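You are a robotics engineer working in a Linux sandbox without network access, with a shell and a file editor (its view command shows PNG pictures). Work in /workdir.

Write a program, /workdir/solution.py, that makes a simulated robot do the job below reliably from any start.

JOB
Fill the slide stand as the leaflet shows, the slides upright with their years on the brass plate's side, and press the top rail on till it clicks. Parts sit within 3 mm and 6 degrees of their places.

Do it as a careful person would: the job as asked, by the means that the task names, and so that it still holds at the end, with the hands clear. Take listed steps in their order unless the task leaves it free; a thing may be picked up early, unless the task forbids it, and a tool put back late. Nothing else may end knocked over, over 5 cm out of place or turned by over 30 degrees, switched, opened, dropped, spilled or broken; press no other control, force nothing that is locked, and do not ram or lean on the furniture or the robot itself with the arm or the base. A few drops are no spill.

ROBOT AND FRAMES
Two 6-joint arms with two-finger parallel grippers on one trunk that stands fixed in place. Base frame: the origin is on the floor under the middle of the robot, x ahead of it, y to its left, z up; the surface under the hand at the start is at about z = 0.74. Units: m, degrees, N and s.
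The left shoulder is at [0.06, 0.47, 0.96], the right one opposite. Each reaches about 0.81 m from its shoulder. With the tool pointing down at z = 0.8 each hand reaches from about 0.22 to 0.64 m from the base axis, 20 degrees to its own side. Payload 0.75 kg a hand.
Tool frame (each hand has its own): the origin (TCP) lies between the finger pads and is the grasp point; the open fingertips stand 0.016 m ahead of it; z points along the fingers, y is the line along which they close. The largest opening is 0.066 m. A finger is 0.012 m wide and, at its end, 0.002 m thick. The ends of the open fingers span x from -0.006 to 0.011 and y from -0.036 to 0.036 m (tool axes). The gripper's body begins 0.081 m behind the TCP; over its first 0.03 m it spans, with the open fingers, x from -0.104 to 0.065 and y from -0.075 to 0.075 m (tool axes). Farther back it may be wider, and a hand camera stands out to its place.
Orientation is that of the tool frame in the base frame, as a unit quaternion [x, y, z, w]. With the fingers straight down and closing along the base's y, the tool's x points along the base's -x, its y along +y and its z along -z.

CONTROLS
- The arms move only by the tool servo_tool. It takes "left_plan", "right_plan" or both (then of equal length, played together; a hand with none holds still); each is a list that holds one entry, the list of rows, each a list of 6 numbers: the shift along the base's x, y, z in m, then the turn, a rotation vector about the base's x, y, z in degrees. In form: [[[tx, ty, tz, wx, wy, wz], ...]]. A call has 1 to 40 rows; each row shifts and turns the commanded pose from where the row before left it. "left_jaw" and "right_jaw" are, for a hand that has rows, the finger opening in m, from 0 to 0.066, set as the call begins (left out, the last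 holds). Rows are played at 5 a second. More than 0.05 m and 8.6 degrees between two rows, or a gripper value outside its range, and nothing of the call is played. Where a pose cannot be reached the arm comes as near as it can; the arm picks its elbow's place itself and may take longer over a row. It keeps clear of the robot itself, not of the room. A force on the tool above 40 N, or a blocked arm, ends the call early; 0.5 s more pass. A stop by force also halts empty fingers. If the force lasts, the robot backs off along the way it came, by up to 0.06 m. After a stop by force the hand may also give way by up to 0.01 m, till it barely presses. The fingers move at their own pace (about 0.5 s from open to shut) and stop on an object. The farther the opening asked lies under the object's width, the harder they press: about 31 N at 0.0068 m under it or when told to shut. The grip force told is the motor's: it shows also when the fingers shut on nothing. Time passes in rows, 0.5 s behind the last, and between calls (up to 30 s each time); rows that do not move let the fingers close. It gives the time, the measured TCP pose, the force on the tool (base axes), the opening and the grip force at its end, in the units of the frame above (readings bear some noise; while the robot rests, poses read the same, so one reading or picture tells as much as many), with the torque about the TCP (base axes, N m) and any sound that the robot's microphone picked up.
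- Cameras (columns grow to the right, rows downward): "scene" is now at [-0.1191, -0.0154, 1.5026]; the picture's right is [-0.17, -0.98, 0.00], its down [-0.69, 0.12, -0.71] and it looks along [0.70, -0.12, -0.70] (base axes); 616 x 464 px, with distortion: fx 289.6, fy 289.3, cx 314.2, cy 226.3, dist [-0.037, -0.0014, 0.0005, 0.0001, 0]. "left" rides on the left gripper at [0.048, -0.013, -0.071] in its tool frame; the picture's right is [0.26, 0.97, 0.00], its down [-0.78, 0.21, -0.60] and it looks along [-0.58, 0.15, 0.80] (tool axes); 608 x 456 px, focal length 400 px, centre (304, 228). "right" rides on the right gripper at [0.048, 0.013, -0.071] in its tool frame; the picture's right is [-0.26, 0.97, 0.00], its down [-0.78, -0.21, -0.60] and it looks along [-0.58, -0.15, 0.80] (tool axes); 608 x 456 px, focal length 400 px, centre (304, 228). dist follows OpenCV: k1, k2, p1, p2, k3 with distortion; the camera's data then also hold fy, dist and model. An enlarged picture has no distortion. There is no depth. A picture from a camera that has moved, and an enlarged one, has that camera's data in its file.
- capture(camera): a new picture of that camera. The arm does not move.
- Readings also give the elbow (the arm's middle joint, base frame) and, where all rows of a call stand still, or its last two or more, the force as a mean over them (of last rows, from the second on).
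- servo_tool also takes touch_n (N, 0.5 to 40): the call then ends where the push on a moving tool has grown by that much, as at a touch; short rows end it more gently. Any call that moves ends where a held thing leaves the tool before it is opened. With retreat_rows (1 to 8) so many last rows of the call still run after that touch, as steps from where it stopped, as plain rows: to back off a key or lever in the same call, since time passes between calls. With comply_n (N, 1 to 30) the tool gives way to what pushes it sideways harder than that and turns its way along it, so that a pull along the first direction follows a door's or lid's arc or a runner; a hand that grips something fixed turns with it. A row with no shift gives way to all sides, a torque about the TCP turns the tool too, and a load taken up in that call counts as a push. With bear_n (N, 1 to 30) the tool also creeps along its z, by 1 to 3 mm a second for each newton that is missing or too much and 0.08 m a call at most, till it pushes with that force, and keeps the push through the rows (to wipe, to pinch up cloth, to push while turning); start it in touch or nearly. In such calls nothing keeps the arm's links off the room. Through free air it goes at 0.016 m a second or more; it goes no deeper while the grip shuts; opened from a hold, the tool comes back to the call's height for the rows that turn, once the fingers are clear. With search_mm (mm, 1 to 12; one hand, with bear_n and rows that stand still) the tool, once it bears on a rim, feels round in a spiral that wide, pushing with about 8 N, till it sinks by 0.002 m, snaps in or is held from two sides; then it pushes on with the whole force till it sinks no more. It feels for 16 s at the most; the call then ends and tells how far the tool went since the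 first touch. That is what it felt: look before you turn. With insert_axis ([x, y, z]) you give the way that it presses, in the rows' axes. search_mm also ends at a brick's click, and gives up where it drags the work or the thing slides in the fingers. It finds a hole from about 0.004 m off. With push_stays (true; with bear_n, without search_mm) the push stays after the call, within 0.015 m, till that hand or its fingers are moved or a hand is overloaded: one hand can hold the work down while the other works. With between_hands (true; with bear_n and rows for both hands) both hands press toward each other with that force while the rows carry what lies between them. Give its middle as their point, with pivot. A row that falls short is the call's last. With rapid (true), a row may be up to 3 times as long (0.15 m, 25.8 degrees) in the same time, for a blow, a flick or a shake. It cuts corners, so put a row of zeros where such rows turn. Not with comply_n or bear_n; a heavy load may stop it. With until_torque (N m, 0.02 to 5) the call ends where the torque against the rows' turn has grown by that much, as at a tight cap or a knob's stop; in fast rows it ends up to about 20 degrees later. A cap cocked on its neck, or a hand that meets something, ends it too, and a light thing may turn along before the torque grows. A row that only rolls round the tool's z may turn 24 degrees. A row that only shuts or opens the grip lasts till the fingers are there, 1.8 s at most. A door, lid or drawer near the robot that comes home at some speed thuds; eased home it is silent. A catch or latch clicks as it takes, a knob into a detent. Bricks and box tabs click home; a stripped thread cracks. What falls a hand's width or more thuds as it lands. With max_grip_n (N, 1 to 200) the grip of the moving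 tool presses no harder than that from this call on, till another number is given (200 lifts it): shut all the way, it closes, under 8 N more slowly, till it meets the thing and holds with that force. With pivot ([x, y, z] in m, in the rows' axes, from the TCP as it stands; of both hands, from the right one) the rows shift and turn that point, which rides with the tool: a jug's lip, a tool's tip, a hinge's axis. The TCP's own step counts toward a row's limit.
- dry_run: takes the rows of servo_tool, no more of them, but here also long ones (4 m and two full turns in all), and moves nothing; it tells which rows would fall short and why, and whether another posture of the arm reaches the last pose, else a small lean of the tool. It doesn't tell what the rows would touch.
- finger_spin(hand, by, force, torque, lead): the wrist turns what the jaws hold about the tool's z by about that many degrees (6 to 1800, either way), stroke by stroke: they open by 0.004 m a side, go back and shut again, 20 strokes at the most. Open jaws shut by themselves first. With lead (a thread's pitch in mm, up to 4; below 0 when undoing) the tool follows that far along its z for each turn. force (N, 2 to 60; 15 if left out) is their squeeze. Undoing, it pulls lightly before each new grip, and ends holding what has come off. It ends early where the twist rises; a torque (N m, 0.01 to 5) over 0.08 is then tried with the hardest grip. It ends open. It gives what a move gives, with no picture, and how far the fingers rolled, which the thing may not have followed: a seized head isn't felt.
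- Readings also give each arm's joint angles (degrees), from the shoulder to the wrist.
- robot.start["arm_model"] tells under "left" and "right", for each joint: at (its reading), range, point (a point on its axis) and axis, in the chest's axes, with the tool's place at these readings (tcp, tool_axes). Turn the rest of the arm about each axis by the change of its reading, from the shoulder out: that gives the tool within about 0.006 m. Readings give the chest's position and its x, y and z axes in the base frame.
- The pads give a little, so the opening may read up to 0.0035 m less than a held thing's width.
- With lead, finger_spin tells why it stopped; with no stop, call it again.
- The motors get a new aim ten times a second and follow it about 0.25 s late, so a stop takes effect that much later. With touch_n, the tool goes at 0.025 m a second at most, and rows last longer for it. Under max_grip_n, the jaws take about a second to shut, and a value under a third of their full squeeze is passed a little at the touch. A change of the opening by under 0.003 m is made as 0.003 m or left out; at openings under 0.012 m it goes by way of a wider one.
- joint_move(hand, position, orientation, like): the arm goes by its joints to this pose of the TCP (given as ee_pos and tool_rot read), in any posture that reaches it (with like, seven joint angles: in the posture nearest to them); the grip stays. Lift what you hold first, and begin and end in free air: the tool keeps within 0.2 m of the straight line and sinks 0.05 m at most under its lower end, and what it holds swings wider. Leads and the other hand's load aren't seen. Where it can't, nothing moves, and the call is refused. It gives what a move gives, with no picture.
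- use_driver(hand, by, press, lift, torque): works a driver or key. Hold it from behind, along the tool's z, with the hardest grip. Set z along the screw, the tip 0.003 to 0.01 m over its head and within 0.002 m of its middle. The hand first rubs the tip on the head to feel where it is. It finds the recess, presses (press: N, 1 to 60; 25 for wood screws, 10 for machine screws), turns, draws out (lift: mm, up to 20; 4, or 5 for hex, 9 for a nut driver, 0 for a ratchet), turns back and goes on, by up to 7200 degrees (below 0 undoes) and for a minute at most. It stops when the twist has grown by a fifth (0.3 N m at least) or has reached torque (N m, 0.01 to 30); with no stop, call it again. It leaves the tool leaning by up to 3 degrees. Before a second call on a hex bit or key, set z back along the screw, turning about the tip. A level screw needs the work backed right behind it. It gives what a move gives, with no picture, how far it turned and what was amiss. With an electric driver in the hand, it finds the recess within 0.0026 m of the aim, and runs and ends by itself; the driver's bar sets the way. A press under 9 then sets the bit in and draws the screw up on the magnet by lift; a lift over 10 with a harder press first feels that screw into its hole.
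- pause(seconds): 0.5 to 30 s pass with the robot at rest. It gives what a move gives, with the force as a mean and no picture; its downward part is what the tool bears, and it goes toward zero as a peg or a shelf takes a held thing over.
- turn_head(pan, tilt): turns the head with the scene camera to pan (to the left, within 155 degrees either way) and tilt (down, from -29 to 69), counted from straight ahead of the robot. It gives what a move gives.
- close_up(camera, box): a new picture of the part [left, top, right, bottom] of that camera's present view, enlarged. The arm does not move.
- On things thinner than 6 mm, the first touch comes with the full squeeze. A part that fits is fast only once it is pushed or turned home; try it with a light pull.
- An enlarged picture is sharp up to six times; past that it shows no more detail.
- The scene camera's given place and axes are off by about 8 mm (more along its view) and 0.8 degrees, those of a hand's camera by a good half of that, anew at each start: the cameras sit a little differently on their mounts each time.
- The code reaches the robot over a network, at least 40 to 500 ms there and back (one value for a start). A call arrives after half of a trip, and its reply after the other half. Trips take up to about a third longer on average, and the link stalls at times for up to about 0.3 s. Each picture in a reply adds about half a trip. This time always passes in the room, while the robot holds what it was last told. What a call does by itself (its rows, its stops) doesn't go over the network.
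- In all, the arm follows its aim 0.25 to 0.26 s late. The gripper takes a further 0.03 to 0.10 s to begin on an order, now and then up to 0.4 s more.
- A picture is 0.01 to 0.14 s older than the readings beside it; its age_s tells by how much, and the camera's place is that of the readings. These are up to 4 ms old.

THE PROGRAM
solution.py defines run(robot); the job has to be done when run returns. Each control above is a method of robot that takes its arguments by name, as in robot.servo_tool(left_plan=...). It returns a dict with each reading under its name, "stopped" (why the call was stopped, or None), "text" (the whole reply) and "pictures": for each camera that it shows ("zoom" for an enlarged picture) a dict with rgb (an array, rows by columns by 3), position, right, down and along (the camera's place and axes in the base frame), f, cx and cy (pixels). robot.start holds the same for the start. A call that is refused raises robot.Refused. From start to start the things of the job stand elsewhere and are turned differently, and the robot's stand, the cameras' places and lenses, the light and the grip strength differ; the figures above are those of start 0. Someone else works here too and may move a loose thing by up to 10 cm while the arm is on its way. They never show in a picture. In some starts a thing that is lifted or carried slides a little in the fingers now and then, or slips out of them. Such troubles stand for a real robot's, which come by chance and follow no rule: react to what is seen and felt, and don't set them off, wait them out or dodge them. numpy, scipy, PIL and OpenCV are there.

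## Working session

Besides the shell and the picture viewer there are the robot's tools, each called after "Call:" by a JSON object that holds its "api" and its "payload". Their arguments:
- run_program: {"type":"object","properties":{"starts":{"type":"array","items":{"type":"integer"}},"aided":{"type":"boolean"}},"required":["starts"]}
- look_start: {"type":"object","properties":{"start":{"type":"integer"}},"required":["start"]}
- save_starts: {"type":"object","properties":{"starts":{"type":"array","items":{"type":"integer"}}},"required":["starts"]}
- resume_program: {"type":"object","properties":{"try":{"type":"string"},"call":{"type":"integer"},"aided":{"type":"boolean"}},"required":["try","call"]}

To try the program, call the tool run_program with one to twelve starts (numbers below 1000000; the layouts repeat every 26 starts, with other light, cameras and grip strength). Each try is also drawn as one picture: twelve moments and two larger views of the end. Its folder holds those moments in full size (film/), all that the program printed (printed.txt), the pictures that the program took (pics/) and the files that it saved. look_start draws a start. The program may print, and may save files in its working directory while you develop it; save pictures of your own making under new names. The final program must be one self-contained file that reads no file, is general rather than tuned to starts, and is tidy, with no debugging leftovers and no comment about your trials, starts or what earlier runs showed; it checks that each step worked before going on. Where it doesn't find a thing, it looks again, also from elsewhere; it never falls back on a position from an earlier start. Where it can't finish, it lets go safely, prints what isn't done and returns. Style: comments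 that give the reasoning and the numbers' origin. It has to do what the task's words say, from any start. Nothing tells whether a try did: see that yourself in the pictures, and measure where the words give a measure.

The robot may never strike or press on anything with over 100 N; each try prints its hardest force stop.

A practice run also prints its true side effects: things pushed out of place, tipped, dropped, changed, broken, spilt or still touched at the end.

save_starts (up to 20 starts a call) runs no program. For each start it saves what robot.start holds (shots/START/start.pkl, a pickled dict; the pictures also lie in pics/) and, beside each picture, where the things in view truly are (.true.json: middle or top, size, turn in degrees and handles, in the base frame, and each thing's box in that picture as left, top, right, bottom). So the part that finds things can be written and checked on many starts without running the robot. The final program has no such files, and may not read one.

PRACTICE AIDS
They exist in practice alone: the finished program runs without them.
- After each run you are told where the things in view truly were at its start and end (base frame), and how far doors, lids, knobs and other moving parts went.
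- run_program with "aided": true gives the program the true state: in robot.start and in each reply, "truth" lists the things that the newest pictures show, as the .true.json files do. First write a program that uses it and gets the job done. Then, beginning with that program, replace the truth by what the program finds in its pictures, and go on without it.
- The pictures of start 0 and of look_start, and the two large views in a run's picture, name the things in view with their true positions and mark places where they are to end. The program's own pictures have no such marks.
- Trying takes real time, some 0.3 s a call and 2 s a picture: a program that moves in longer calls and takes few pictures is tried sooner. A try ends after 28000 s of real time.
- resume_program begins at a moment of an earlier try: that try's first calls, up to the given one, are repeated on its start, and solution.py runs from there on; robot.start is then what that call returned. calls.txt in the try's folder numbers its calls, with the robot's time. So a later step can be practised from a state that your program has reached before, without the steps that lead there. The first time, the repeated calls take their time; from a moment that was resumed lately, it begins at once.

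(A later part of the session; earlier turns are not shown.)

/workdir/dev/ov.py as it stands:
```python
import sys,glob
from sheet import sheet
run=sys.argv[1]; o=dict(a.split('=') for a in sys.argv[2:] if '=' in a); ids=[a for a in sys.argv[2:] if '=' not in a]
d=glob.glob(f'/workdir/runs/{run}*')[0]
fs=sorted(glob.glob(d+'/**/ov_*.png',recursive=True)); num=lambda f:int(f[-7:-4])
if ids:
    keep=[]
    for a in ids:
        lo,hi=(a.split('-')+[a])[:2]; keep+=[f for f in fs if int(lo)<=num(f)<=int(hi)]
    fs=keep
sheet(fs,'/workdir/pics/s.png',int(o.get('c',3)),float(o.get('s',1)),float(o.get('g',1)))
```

```bash
cd /workdir; ls runs/019_start21 | head -20; sed -n '/slide white/,$p' runs/019_start21/log.txt | cut -c1-190 | head -120
```

```text
calls.txt
film
film.png
log.txt
ov_000.png
ov_001.png
ov_002.png
ov_003.png
ov_004.png
ov_005.png
ov_006.png
ov_007.png
ov_008.png
ov_009.png
ov_010.png
ov_011.png
ov_012.png
ov_013.png
ov_014.png
ov_015.png
130 slide white right (array([ 0.   , -0.003,  0.013]), array([ 0.  ,  0.5 , -0.87])) 0.058
132 ov65 locate holder 0.86/170 [ 0.9  0.8 -0.9 -0.1 -1.9  0.5]
134 ov66 locate holder 0.81/233 [-3.6  0.1 -0.1 -0.5  1.1 -0.4]
134 ov67 slide white 0.98/85 [-0.  -0.   0.  -0.   0.  -0.1]
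134 year 1.16
139 ov68 held white 0.61/119 [ -2.3   1.6 -16.3  -1.5   0.4   0.2]
139 ov69 locate stand 0.88/130 [-0.6 -0.3 -0.6 -0.   0.   0.5]
143 ov70 held white 0.44/117 [-0.   0.2  0.3  1.9 -0.1 -0.1]
143 TROUBLE the white slide is not seen in the hand
146 ov71 survey stand 0.65/248 [ 16.5  -0.6 -25.   -0.5   1.2   0.1]
147 ov72 survey holder 0.85/134 [  0.8 -16.6 -14.2   1.6   0.7  -0.5]
148 ov73 survey holder 0.91/140 [ -3.  -20.  -22.5   1.8   0.1   0.8]
149 ov74 survey rail 0.97/150 [ -3.8 -23.9 -19.7   0.1   0.4  -2.5]
149 surveyed stand [0.353 0.046] 12 holder [ 0.575 -0.279] -124 holder [0.526 0.229] -63 rail [0.613 0.011] 106 | truth stand [0.341 0.05 ] 12 rail [0.601 0.012] 106
151 ov75 held white 0.61/118 [-0.   0.1  0.4  2.4 -0.3 -0.4]
151 ov76 locate stand 0.89/141 [-0.   0.2  0.1  0.1 -0.   0.1]
154 ov77 held white 0.43/116 [0.  0.1 0.2 1.3 0.1 0.2]
154 TROUBLE the white slide is not seen in the hand
157 ov78 survey stand 0.67/248 [ 16.6  -0.6 -25.1  -0.5   1.2   0.1]
158 ov79 survey holder 0.86/134 [  0.8 -16.7 -14.3   1.5   0.7  -0.5]
159 ov80 survey holder 0.93/140 [ -3.  -20.1 -22.6   1.8   0.1   0.8]
160 ov81 survey rail 0.97/150 [ -3.5 -23.3 -19.    0.1   0.4  -2.5]
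160 surveyed stand [0.353 0.046] 12 holder [ 0.575 -0.278] -124 holder [0.526 0.229] -63 rail [0.613 0.011] 105 | truth stand [0.341 0.05 ] 12 rail [0.601 0.012] 106
162 ov82 held white 0.61/119 [-0.  -0.  -0.4 -2.1 -0.  -0.2]
162 ov83 locate stand 0.87/136 [ 0.   0.3 -0.1  0.1  0.  -0.2]
166 ov84 held white 0.46/119 [0.  0.  0.2 1.1 0.3 0.5]
166 TROUBLE the white slide is not seen in the hand
169 ov85 survey stand 0.65/248 [ 16.6  -0.6 -25.2  -0.5   1.2   0.1]
170 ov86 survey holder 0.87/134 [  0.8 -16.6 -14.2   1.5   0.7  -0.5]
171 ov87 survey holder 0.92/140 [ -3.  -20.  -22.6   1.8   0.1   0.8]
172 ov88 survey rail 0.98/150 [ -3.6 -23.5 -19.3   0.1   0.4  -2.5]
172 surveyed stand [0.353 0.046] 12 holder [ 0.575 -0.278] -124 holder [0.526 0.229] -63 rail [0.613 0.011] 105 | truth stand [0.341 0.05 ] 12 rail [0.601 0.012] 106
174 ov89 held white 0.64/115 [-0.1  3.2 -4.7  5.3 -0.1  0.8]
174 ov90 locate stand 0.86/146 [-0.2 -0.1 -0.1 -0.1  0.   0.1]
178 ov91 held white 0.47/111 [-0.2  0.2  0.5  2.5 -0.8 -0.6]
178 TROUBLE the white slide is not seen in the hand
181 ov92 survey stand 0.65/248 [ 16.5  -0.6 -25.1  -0.5   1.2   0.1]
182 ov93 survey holder 0.87/134 [  0.8 -16.5 -14.2   1.5   0.7  -0.5]
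183 ov94 survey holder 0.92/140 [ -3.  -19.9 -22.5   1.8   0.1   0.8]
184 ov95 survey rail 0.98/150 [ -3.5 -23.4 -19.1   0.1   0.4  -2.5]
184 surveyed stand [0.353 0.046] 12 holder [ 0.575 -0.278] -124 holder [0.526 0.229] -63 rail [0.613 0.011] 105 | truth stand [0.341 0.05 ] 12 rail [0.601 0.012] 106
186 ov96 held white 0.66/117 [ 0.6  1.1  0.3 -2.1  1.3  0.9]
186 ov97 locate stand 0.87/150 [-0.2 -0.2 -0.2  0.1 -0.  -0. ]
190 ov98 held white 0.51/111 [-0.   0.3  0.9  4.4 -1.3 -2. ]
190 ov99 locate stand 0.96/105 [-0.3  2.3  3.  -0.7 -0.3 -0.4]
190 over [ 3.1 -2.4  8.9  3.7 -1.2 -2.6]
193 ov100 held white 0.53/111 [-0.  -0.1  0.2  0.2 -0.2 -0.3]
193 ov101 locate stand 0.96/114 [ 0.3 -0.3 -0.5 -0.1  0.2 -0. ]
193 over [-1.   1.3  5.9  0.5 -0.1 -0. ]
195 ov102 held white 0.52/99 [ 0.  -0.2 -0.1 -0.7 -0.1 -0.2]
195 ov103 locate stand 0.91/198 [-0.1  0.  -0.8 -0.2 -0.1  0.2]
195 in [  0.3   1.1 -17.3  -0.4  -0.7  -0.4]
199 ov104 locate stand 0.71/385 [-0.5  1.6 -1.4 -0.2 -0.2  0.2]
199 ov105 seated white 0.50/26 [ 0.   1.2  1.2  0.5  0.  -0. ]
199 colour 0.822 0.032
199 slide purple left (array([0.   , 0.003, 0.013]), array([ 0.,  0., -1.])) 0.036
202 ov106 locate holder 0.89/207 [ 0.1  0.1 -0.3 -0.1  0.   0. ]
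204 ov107 locate holder 0.84/242 [ 0.1 -0.1  0.3  0.1 -0.2  0.1]
204 ov108 slide purple 0.99/76 [ 0.1 -0.1  0.2 -0.   0.1  0.1]
204 year 0.629
209 ov109 held purple 0.99/102 [-0.9 -0.   0.   0.1  0.2 -0.2]
209 ov110 locate stand 0.64/418 [-0.1  0.   0.2 -0.1  0.1  0.2]
211 ov111 held purple 0.96/102 [ 0.1 -0.1  0.1 -0.   0.   0. ]
211 ov112 locate stand 0.61/389 [-0.2  0.1  0.3  0.   0.2  0.2]
211 over [0.  0.2 4.9 0.4 0.2 0. ]
213 ov113 held purple 0.98/91 [-0.1 -0.   0.  -0.  -0.1 -0.1]
213 ov114 locate stand 0.59/366 [-0.   0.1  0.1 -0.   0.   0.2]
213 in [ -0.4  -0.  -14.8  -0.   -0.    0.4]
217 ov115 locate stand 0.79/372 [0.5 0.4 0.2 0.1 0.  0.1]
217 ov116 seated purple 1.00/26 [ 0.   0.4 -0.   0.9 -0.1 -0. ]
217 colour 0.956 nan
217 shove rail left x 0.08 z-axis [-0.26 -0.27 -0.93] y-axis [-0.   -0.96  0.28] 2/3 [0.613  0.0111] 105 -> [0.598  0.0161] 108
219 ov117 locate rail 0.97/178 [ -5.3 -16.    5.4 -10.2   0.1   2.3]
221 ov118 locate rail 0.92/154 [ 4.   6.1 -5.7 -0.4 -0.1 -0.1]
225 felt 5.246
227 TROUBLE the grip on the rail failed
232 ov119 survey stand 0.67/248 [ 16.6  -0.6 -25.1  -0.5   1.2   0.1]
233 ov120 survey holder 0.87/134 [  0.9 -16.8 -14.4   1.5   0.7  -0.5]
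234 ov121 survey holder 0.94/140 [ -0.9 -24.6 -21.6   1.9   0.1   0.8]
235 ov122 survey rail 0.97/155 [ -1.9 -23.  -19.    0.1   0.4  -0.6]
235 surveyed stand [0.353 0.046] 12 holder [ 0.575 -0.278] -125 holder [0.526 0.23 ] -63 rail [0.617 0.011] 103 | truth stand [0.341 0.05 ] 12 rail [0.605 0.012] 103
235 shove rail left x 0.08 z-axis [-0.26  0.   -0.97] y-axis [-0. -1.  0.] 2/2 [0.6167 0.0109] 103 -> [0.6017 0.0109] 111
237 ov123 locate rail 0.95/133 [-0.5  0.8  2.7  0.   0.2  0.1]
239 ov124 locate rail 0.86/231 [-0.3  3.1  3.7 -4.  -0.1  1.2]
243 felt 8.888
246 dragged [0.605 0.013] 111
252 ov125 survey stand 0.69/244 [ 18.8  -1.3 -28.9  -0.7   0.7   0.1]
253 ov126 survey holder 0.89/134 [  0.9 -16.7 -14.4   1.5   0.7  -0.5]
254 ov127 survey holder 0.94/140 [ -0.9 -24.6 -21.7   1.9   0.1   0.8]
255 ov128 survey rail 0.95/147 [ -7.2 -21.9 -19.3  -0.1   0.5  -0.3]
255 surveyed stand [0.353 0.045] 12 holder [ 0.575 -0.278] -124 holder [0.526 0.23 ] -63 rail [0.596 0.013] 112 | truth stand [0.341 0.05 ] 12 rail [0.584 0.014] 112
255 cap left (array([ 0.018, -0.   ,  0.02 ]), array([-0.5 ,  0.  , -0.87]))
257 ov129 locate rail 0.95/85 [-3.7 -3.2  5.7  1.3  1.2 -0.3]
260 ov130 locate rail 0.89/119 [ 4.5  9.   8.2 -3.7  0.8  2.1]
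   STOP 261 stopped in row 4 (left hand): the force on the tool passed its limit at 40 N (the readings are from after the stop); the commanded pose is now the measured one
261 TROUBLE the left arm was stopped: stopped in row 4 (left hand): the force on the tool passed its limit at 40 N (the readings are from after the stop); the commanded pose is now the measu
```

```bash
cd /workdir/dev; python3 ov.py 019_start21 68 70 96 98 100 102 104 105 109 c=3 s=0.9
```

```text
(no output)
```

View /workdir/pics/s.png

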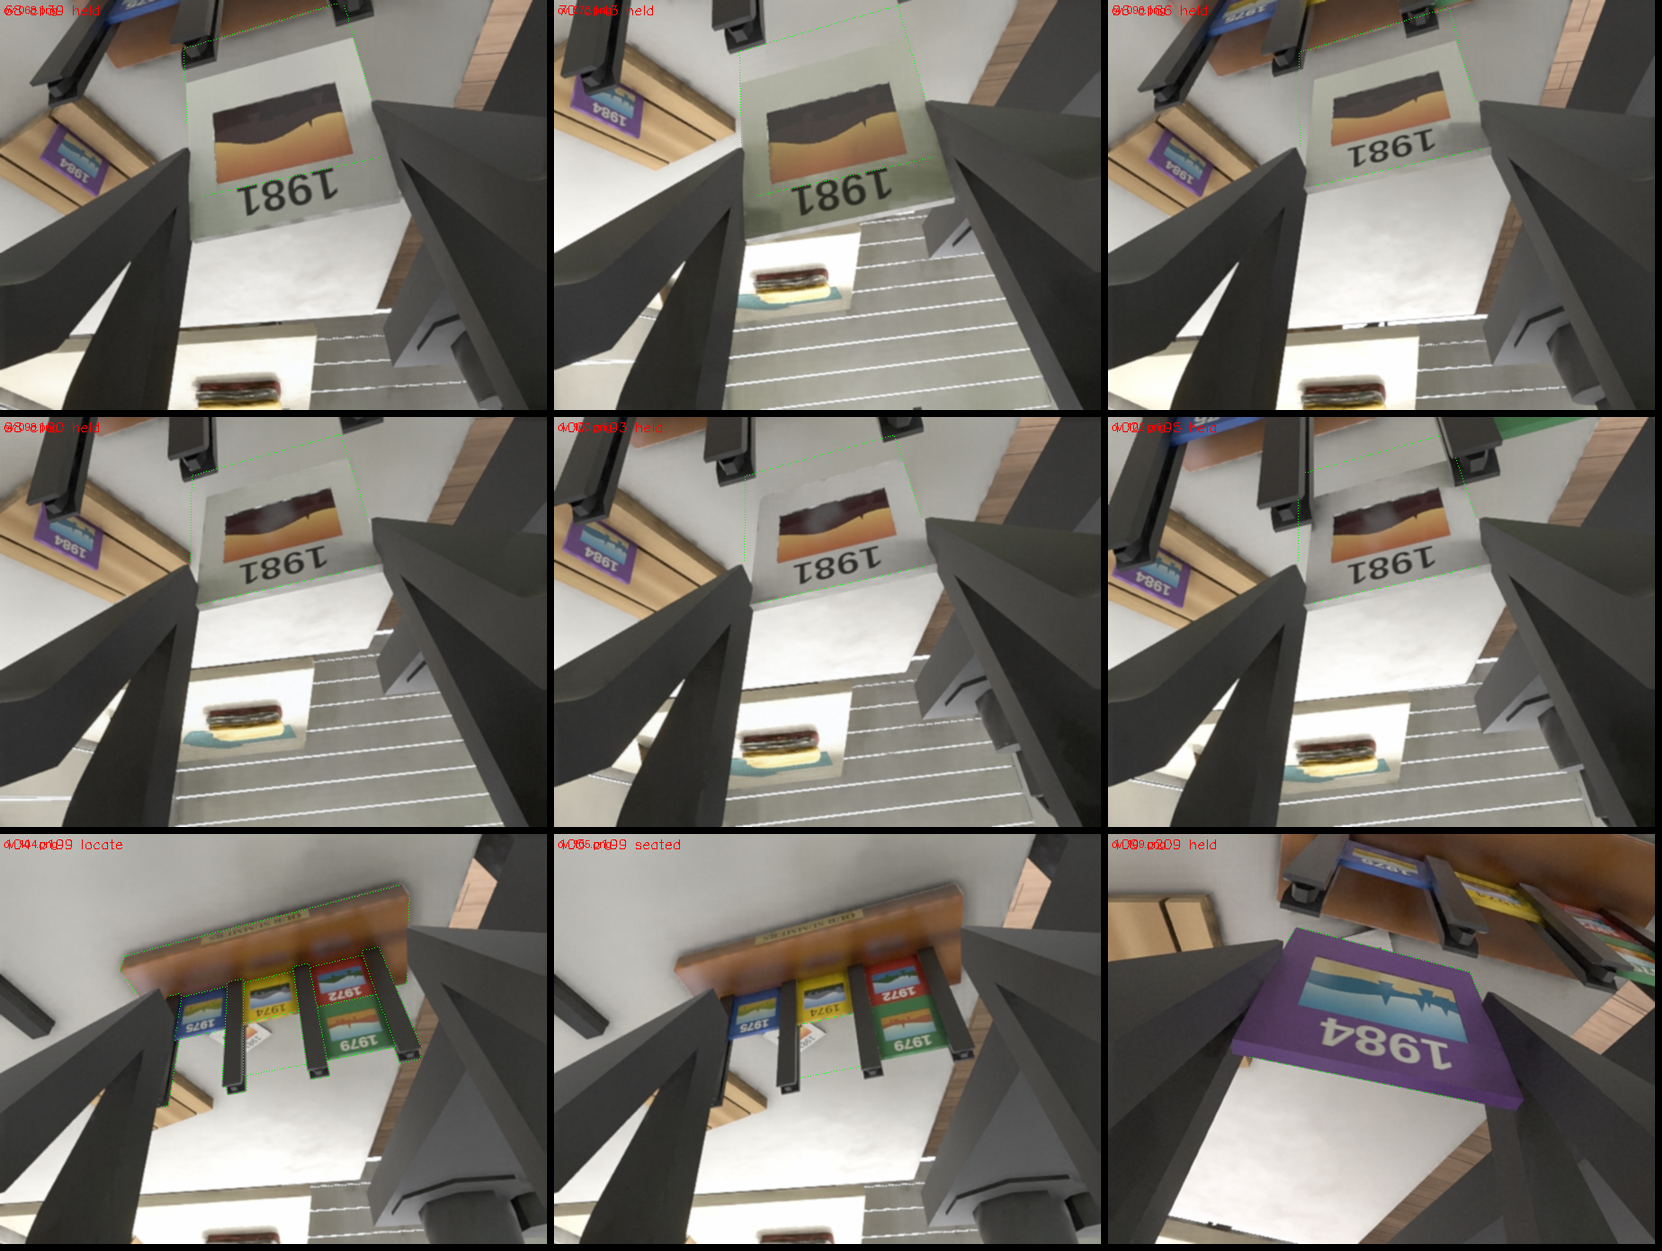

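```bash
cd /workdir/dev; python3 ov.py 019_start21 117 118 123 124 129 130 c=3 s=0.9; grep -A14 -E '^--- (219|221|225|227|260|261) ' ../runs/019_start21/texts.txt | grep -E '^---|left_(ee|tool|joint|force|width)' | head -50
```

```text
--- 219 capture {'camera': 'left'}
--- 220 servo_tool {'left_plan': 6}
left_ee_pos: [0.5569, 0.0843, 0.7942]
left_tool_rot: [0.596, 0.763, 0.097, 0.229]
left_force: [2.9, -0.7, 3.8]
left_width: 0.0657
left_joint angles: [41.8, 51.4, 0.0, 64.5, -19.9, 39.6, -21.6]
--- 221 capture {'camera': 'left'}
--- 222 servo_tool {'left_plan': 3, 'left_jaw': 0.066}
left_ee_pos: [0.5669, 0.0897, 0.7757]
left_tool_rot: [0.592, 0.765, 0.103, 0.232]
left_force: [-12.3, 10.1, 5.3]
left_width: 0.0657
left_joint angles: [40.9, 54.2, 0.0, 63.0, -21.3, 38.1, -20.5]
--- 225 servo_tool {'left_plan': 3}
left_ee_pos: [0.5697, 0.0878, 0.7714]
left_tool_rot: [0.594, 0.761, 0.105, 0.238]
left_force: [-10.2, 8.9, 13.2]
left_width: 0.066
left_joint angles: [41.0, 55.1, 0.0, 62.5, -22.1, 37.1, -20.3]
--- 227 servo_tool {'left_plan': 3, 'left_jaw': 0.0}
left_ee_pos: [0.5699, 0.0871, 0.7762]
left_tool_rot: [0.59, 0.765, 0.101, 0.239]
left_force: [13.5, -11.4, -6.9]
left_width: 0.0
left_joint angles: [40.9, 54.6, 0.0, 62.5, -21.5, 37.4, -20.2]
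--- 260 capture {'camera': 'left'}
--- 261 servo_tool {'left_plan': 4, 'left_jaw': 0.066}
left_ee_pos: [0.5716, 0.0264, 0.7661]
left_tool_rot: [0.546, 0.79, -0.05, 0.275]
left_force: [2.2, -2.0, -1.0]
left_width: 0.0657
left_joint angles: [40.2, 62.0, 0.0, 50.4, 4.4, 35.5, -32.1]
```

View /workdir/pics/s.png

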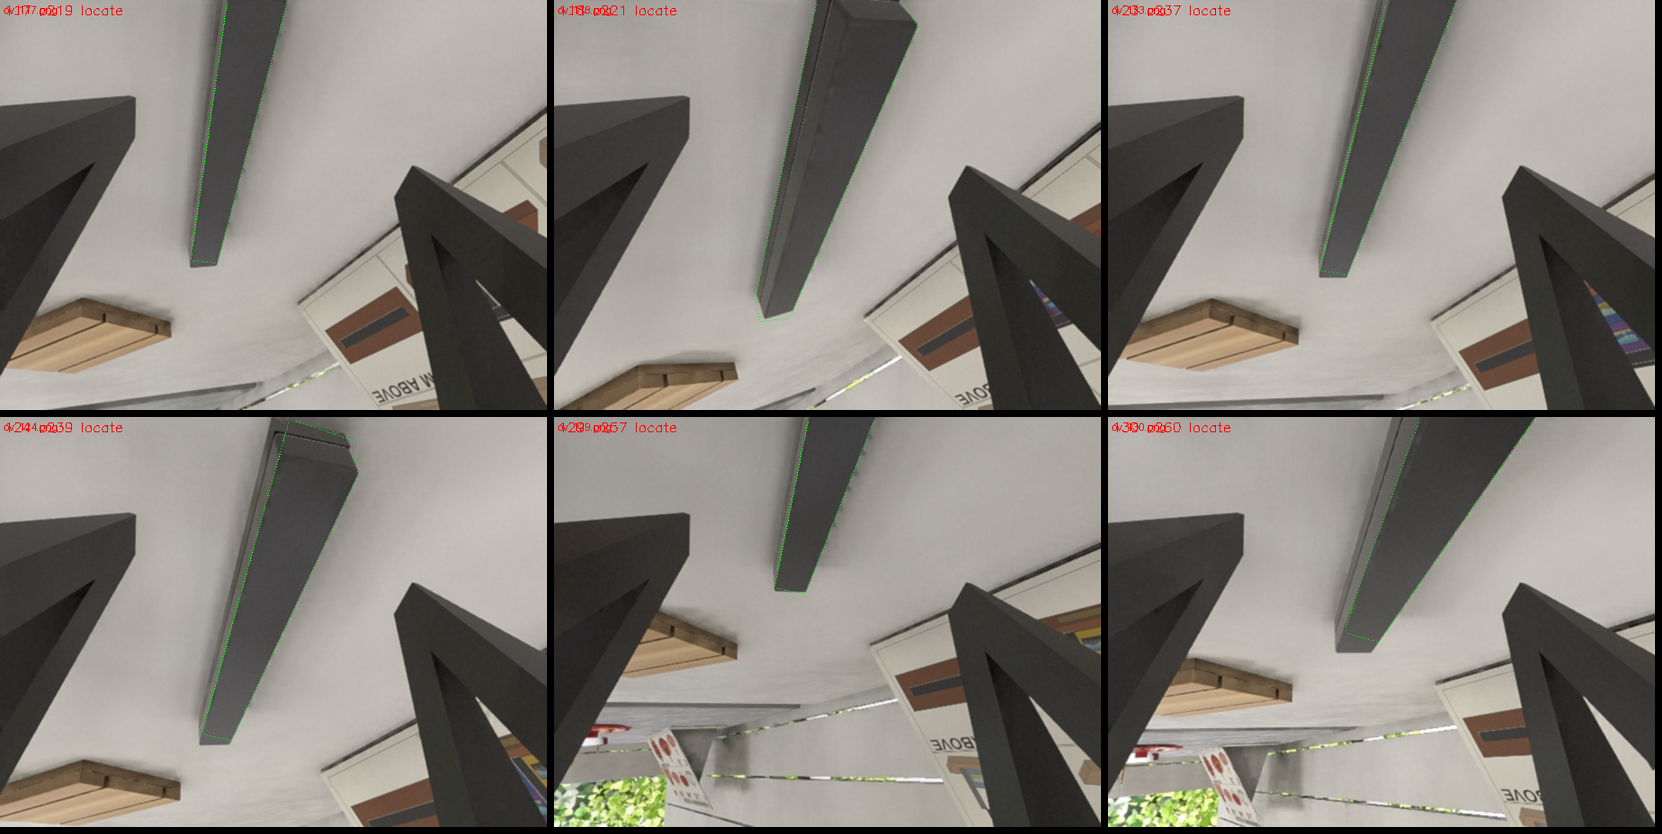

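```bash
cd /workdir; sed -n '/ cap /,$p' runs/019_start111/log.txt | grep -v -E 'locate stand|survey ' | cut -c1-170 | head -120
```

```text
198 cap left (array([-0.003,  0.   ,  0.02 ]), array([ 0.,  0., -1.]))
200 ov94 locate rail 0.99/170 [-3.1 -1.5 -0.6 -1.1  2.3  0.5]
202 ov95 locate rail 0.98/214 [-1.4  2.1  2.4 -3.1  0.3  0.1]
206 felt 10.103
214 ov98 rail rail 0.81/185 [ 5.7 -1.6 -7.5 -1.5 -0.4 -1.6]
214 ov99 rail rail 0.81/185 [ 5.7 -1.6 -7.5 -1.5 -0.4 -1.6]
214 rail [ 3.3 -2.2 24.2 -1.6 -0.5 -1.6]
218 ov102 rail rail 0.71/153 [-3.9  8.3  4.   2.4  0.3 -1.1]
218 ov103 rail rail 0.71/153 [-3.9  8.3  4.   2.4  0.3 -1.1]
218 rail over [-3.2  7.3 12.4  2.3  0.1 -1.2]
223 ov106 rail rail 0.80/140 [ 0.5 -0.3 -1.2  0.6  0.1 -0. ]
223 ov107 rail rail 0.80/140 [ 0.5 -0.3 -1.2  0.6  0.1 -0. ]
223 rail over [ 1.5 -0.2 11.   0.7 -0.   0.1]
227 ov110 rail rail 0.86/141 [ 0.2 -3.  -1.6 -1.3 -0.5  2. ]
227 ov111 rail rail 0.86/141 [ 0.2 -3.  -1.6 -1.3 -0.5  2. ]
227 rail on [-1.4 -3.2  6.7 -1.8  0.3  1.9]
233 ov114 rail rail 0.69/139 [-7.9  6.9  3.1  2.2  0.8 -1.7]
233 ov115 rail rail 0.69/139 [-7.9  6.9  3.1  2.2  0.8 -1.7]
233 rail over [-8.8  6.8 14.7  2.3  1.  -1.5]
239 ov118 rail rail 0.81/165 [ 11.9 -11.   -4.6  -3.7  -0.8   1.8]
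239 ov119 rail rail 0.81/165 [ 11.9 -11.   -4.6  -3.7  -0.8   1.8]
239 rail over [ 7.5 -8.9 12.3 -3.7  0.1  1.9]
244 ov122 rail rail 0.80/143 [-8.2  7.1  3.5  2.3  0.3 -0.9]
244 ov123 rail rail 0.80/143 [-8.2  7.1  3.5  2.3  0.3 -0.9]
244 rail over [-7.5  6.4 14.9  2.4  0.4 -0.6]
250 ov126 rail rail 0.83/148 [ 4.4 -2.9 -1.1 -1.1 -0.   0.9]
250 ov127 rail rail 0.83/148 [ 4.4 -2.9 -1.1 -1.1 -0.   0.9]
250 rail over [ 4.6 -2.3 10.4 -1.2  0.   0.9]
250 TROUBLE the rail does not go over the posts
256 surveyed stand [0.319 0.017] 117 holder [ 0.461 -0.204] -59 holder [0.539 0.326] -113 | truth stand [0.324 0.023] 118 rail [0.285 0.437] 179
261 ov133 rail rail 0.80/183 [ 3.1 -6.8 -1.3 -2.2  0.2 -0.9]
261 ov134 rail rail 0.80/183 [ 3.1 -6.8 -1.3 -2.2  0.2 -0.9]
261 rail [ 5.8 -1.4 27.7 -2.   0.  -0.9]
267 ov137 rail rail 0.83/145 [-1.1  0.9 -0.6  0.  -0.1  0. ]
267 ov138 rail rail 0.83/145 [-1.1  0.9 -0.6  0.  -0.1  0. ]
267 rail over [-0.8  0.6 11.5  0.1 -0.2  0.2]
271 ov141 rail rail 0.82/147 [ 0.9  0.4  0.8 -0.4 -0.7  0.8]
271 ov142 rail rail 0.82/147 [ 0.9  0.4  0.8 -0.4 -0.7  0.8]
271 rail on [-0.1 -0.7  4.9 -1.  -0.   0.7]
272 press 4 [-0.1 -0.1  0.   0.1 -0.2 -0. ] [5.6, -6.9, 13.6]
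273 press 7 [-0.1 -0.1  0.  -0.  -0.3 -0. ] [6.9, -12.7, 17.8]
274 press 10 [-0.1 -0.1 -0.1 -0.  -0.3 -0. ] [5.8, -9.0, 20.5]
275 press 13 [-0.1 -0.1 -0.1 -0.1 -0.2 -0. ] [0.0, 0.3, 19.7]
276 press 16 [-0.1 -0.1 -0.1  0.  -0.2 -0. ] [3.0, -5.7, 25.0]
277 press 19 [-0.3 -0.2 -0.4 -0.1 -0.1  0.2] [2.0, -1.6, 24.2]
278 press 22 [-0.7 -0.5 -0.7 -0.2 -0.   0.2] [-2.2, 3.2, 27.2]
279 press 25 [-0.8 -0.4 -0.8 -0.2  0.1  0.2] [2.4, -4.9, 31.2]
280 press 28 [-0.8 -0.4 -0.9 -0.1  0.1  0.2] [-0.4, 0.1, 33.2]
282 TROUBLE the rail does not click
288 surveyed stand [0.318 0.017] 117 holder [ 0.461 -0.204] -59 holder [0.539 0.326] -113 | truth stand [0.324 0.023] 118 rail [0.284 0.436] 179
293 ov148 rail rail 0.82/186 [-1.3  3.  -1.  -0.1 -0.1 -0.7]
293 ov149 rail rail 0.82/186 [-1.3  3.  -1.  -0.1 -0.1 -0.7]
293 rail [-0.6  8.  30.4  0.2 -0.3 -0.7]
298 ov152 rail rail 0.84/140 [-5.   4.4  2.2  1.9  0.1 -0.2]
298 ov153 rail rail 0.84/140 [-5.   4.4  2.2  1.9  0.1 -0.2]
298 rail over [-3.2  3.8 10.8  1.9 -0.2  0.1]
304 ov156 rail rail 0.84/150 [ 3.3 -3.1 -2.1 -0.7 -0.3  0.8]
304 ov157 rail rail 0.84/150 [ 3.3 -3.1 -2.1 -0.7 -0.3  0.8]
304 rail over [ 3.9 -3.8 11.1 -0.6 -0.3  0.7]
310 ov160 rail rail 0.82/142 [ 2.6 -2.6 -1.4 -1.2  0.1 -0.3]
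310 ov161 rail rail 0.82/142 [ 2.6 -2.6 -1.4 -1.2  0.1 -0.3]
310 rail over [ 2.2 -2.4  9.4 -1.1  0.2 -0.5]
316 ov164 rail rail 0.81/142 [ 2.2 -3.1 -0.4 -1.1 -0.   0.1]
316 ov165 rail rail 0.81/142 [ 2.2 -3.1 -0.4 -1.1 -0.   0.1]
316 rail over [ 2.4 -3.6  8.  -1.  -0.   0.1]
320 ov168 rail rail 0.85/142 [-3.9  5.9  1.8  1.9 -0.3  0.3]
320 ov169 rail rail 0.85/142 [-3.9  5.9  1.8  1.9 -0.3  0.3]
320 rail over [-4.7  4.9 12.8  1.9 -0.4  0.4]
326 ov172 rail rail 0.72/151 [-8.1  7.2  2.7  3.   0.7 -1.9]
326 ov173 rail rail 0.72/151 [-8.1  7.2  2.7  3.   0.7 -1.9]
326 rail over [-8.2  8.2 18.3  2.6  1.  -1.7]
326 TROUBLE the rail does not go over the posts
332 surveyed stand [0.319 0.017] 117 holder [ 0.461 -0.204] -59 holder [0.539 0.326] -113 | truth stand [0.324 0.023] 118 rail [0.283 0.437] 179
337 ov179 rail rail 0.82/180 [ 10.5 -11.3  -2.7  -3.8  -0.3   1.4]
337 ov180 rail rail 0.82/180 [ 10.5 -11.3  -2.7  -3.8  -0.3   1.4]
337 rail [13.9 -8.7 28.6 -3.6 -0.5  1.2]
342 ov183 rail rail 0.83/142 [ 1.7 -2.2 -2.2 -0.9 -0.3 -0. ]
342 ov184 rail rail 0.83/142 [ 1.7 -2.2 -2.2 -0.9 -0.3 -0. ]
342 rail over [ 1.2 -2.9 10.3 -0.9 -0.2  0.1]
347 ov187 rail rail 0.84/141 [-2.4  2.9  2.7  0.7  0.1 -0.1]
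347 ov188 rail rail 0.84/141 [-2.4  2.9  2.7  0.7  0.1 -0.1]
347 rail over [-2.1  2.3 11.1  0.9 -0.4 -0. ]
353 ov191 rail rail 0.81/144 [ 0.5 -1.  -1.1 -0.2  0.1 -0.1]
353 ov192 rail rail 0.81/144 [ 0.5 -1.  -1.1 -0.2  0.1 -0.1]
353 rail over [ 1.5  0.6 10.7 -0.1  0.   0. ]
357 ov195 rail rail 0.86/145 [-2.5  4.4  2.2  1.5 -0.4  0.3]
357 ov196 rail rail 0.86/145 [-2.5  4.4  2.2  1.5 -0.4  0.3]
357 rail on [-2.6  4.2  6.7  1.3 -0.1  0.3]
363 ov199 rail rail 0.72/149 [ 5.8 -6.4 -4.2 -1.9 -0.3 -0. ]
363 ov200 rail rail 0.72/149 [ 5.8 -6.4 -4.2 -1.9 -0.3 -0. ]
363 rail over [ 4.7 -5.6  9.9 -1.7 -0.1 -0.2]
369 ov203 rail rail 0.84/152 [-6.5  7.1  4.8  2.3  0.1 -0.1]
369 ov204 rail rail 0.84/152 [-6.5  7.1  4.8  2.3  0.1 -0.1]
369 rail over [-7.2  6.1 16.5  2.4  0.4  0.1]
375 ov207 rail rail 0.79/154 [ 2.3 -3.5 -2.1 -1.3  0.3 -0.1]
375 ov208 rail rail 0.79/154 [ 2.3 -3.5 -2.1 -1.3  0.3 -0.1]
375 rail over [ 3.1 -3.7 11.5 -1.4  0.4 -0. ]
375 TROUBLE the rail does not go over the posts
381 surveyed stand [0.319 0.017] 117 holder [ 0.461 -0.204] -59 holder [0.539 0.326] -113 | truth stand [0.324 0.023] 118 rail [0.284 0.432] 179
386 ov214 rail rail 0.81/189 [ 1.  -3.   0.7 -1.1  0.1 -0.2]
386 ov215 rail rail 0.81/189 [ 1.  -3.   0.7 -1.1  0.1 -0.2]
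386 rail [ 1.9 -1.  32.  -0.6 -0.3 -0.3]
393 ov218 rail rail 0.83/143 [-4.6  6.   1.9  2.1 -0.2  0.5]
393 ov219 rail rail 0.83/143 [-4.6  6.   1.9  2.1 -0.2  0.5]
393 rail over [-5.9  5.6 12.2  2.2  0.1  0.8]
398 ov222 rail rail 0.81/143 [-1.3  0.8 -0.2  0.8  0.1 -0.4]
398 ov223 rail rail 0.81/143 [-1.3  0.8 -0.2  0.8  0.1 -0.4]
398 rail over [-0.8  0.8 12.3  0.4  0.3 -0.4]
402 ov226 rail rail 0.73/147 [ 0.7 -0.2  0.2 -2.2 -0.4  0. ]
402 ov227 rail rail 0.73/147 [ 0.7 -0.2  0.2 -2.2 -0.4  0. ]
402 rail on [-1.5  0.9  2.  -2.3  0.5 -0.1]
403 press 4 [ 0.1  0.  -0.8 -0.1 -0.1 -0. ] [5.9, -10.0, 13.5]
404 press 7 [ 0.1  0.  -0.9 -0.1 -0.1 -0.2] [1.5, -2.0, 14.0]
405 press 10 [ 0.1  0.  -0.9 -0.1 -0.1 -0.2] [0.8, 1.1, 14.1]
406 press 13 [ 0.   0.1 -0.9 -0.2 -0.  -0.2] [-2.1, 6.2, 14.0]
   SOUND 407 heard: snap
407 press 16 [ 0.4 -0.5 -1.8 -0.3  0.  -0. ] [8.4, -10.6, 24.2]
411 shove stand left x -0.0 z-axis [-0.26  0.   -0.97] y-axis [-0. -1.  0.] 12/12 [0.3188 0.0172] 117 -> [0.4838 0.0472] -168
419 dragged [0.465 0.034] -172
427 surveyed stand [0.465 0.028] -173 holder [ 0.461 -0.204] -59 holder [0.538 0.326] -113 | truth stand [0.47  0.033] -173 rail [0.47  0.033] -173
```

```bash
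cd /workdir/dev; grep 'locate stand' ../runs/019_start111/log.txt | sed -n '/ov96 /,/ov125 /p'; python3 ov.py 019_start111 100-103 104-107 116-119 c=4 s=0.75
```

```text
212 ov96 locate stand 0.91/341 [ 6.   1.4  2.2 -2.6  3.1  0.8]
214 ov97 locate stand 0.84/366 [-3.9  7.3 -5.9 -3.6  0.1 -0.1]
216 ov100 locate stand 0.86/353 [-0.8 -0.7 -0.3 -0.1  0.1 -0. ]
218 ov101 locate stand 0.88/323 [-0.1 -0.1 -0.8  0.2  0.2  0.1]
221 ov104 locate stand 0.94/327 [ 0.4 -0.5  1.3  0.1 -0.2 -0.1]
223 ov105 locate stand 0.91/367 [ 0.7 -1.5 -0.1  0.5  0.5  0. ]
225 ov108 locate stand 0.90/357 [-0.8 -0.4 -0.1  0.   0.1  0. ]
227 ov109 locate stand 0.90/323 [-0.5 -0.8 -0.1  0.   0.  -0.1]
231 ov112 locate stand 0.90/329 [ 0.1 -0.1  0.3 -0.1  0.   0. ]
233 ov113 locate stand 0.88/360 [-0.4 -0.5  0.1  0.  -0.1 -0.1]
237 ov116 locate stand 0.88/364 [ 0.9  0.2  0.4  0.2 -0.1 -0.1]
239 ov117 locate stand 0.90/339 [-0.1 -0.1  0.  -0.   0.  -0.1]
242 ov120 locate stand 0.91/329 [-0.1  0.4 -0.1 -0.1 -0.   0.1]
244 ov121 locate stand 0.85/365 [-0.4  0.4 -1.3  0.1  0.1  0.2]
248 ov124 locate stand 0.91/385 [-0.4 -1.  -0.4 -0.1  0.2 -0. ]
250 ov125 locate stand 0.91/326 [-0.9 -0.7 -0.1  0.2 -0.1 -0.1]
```

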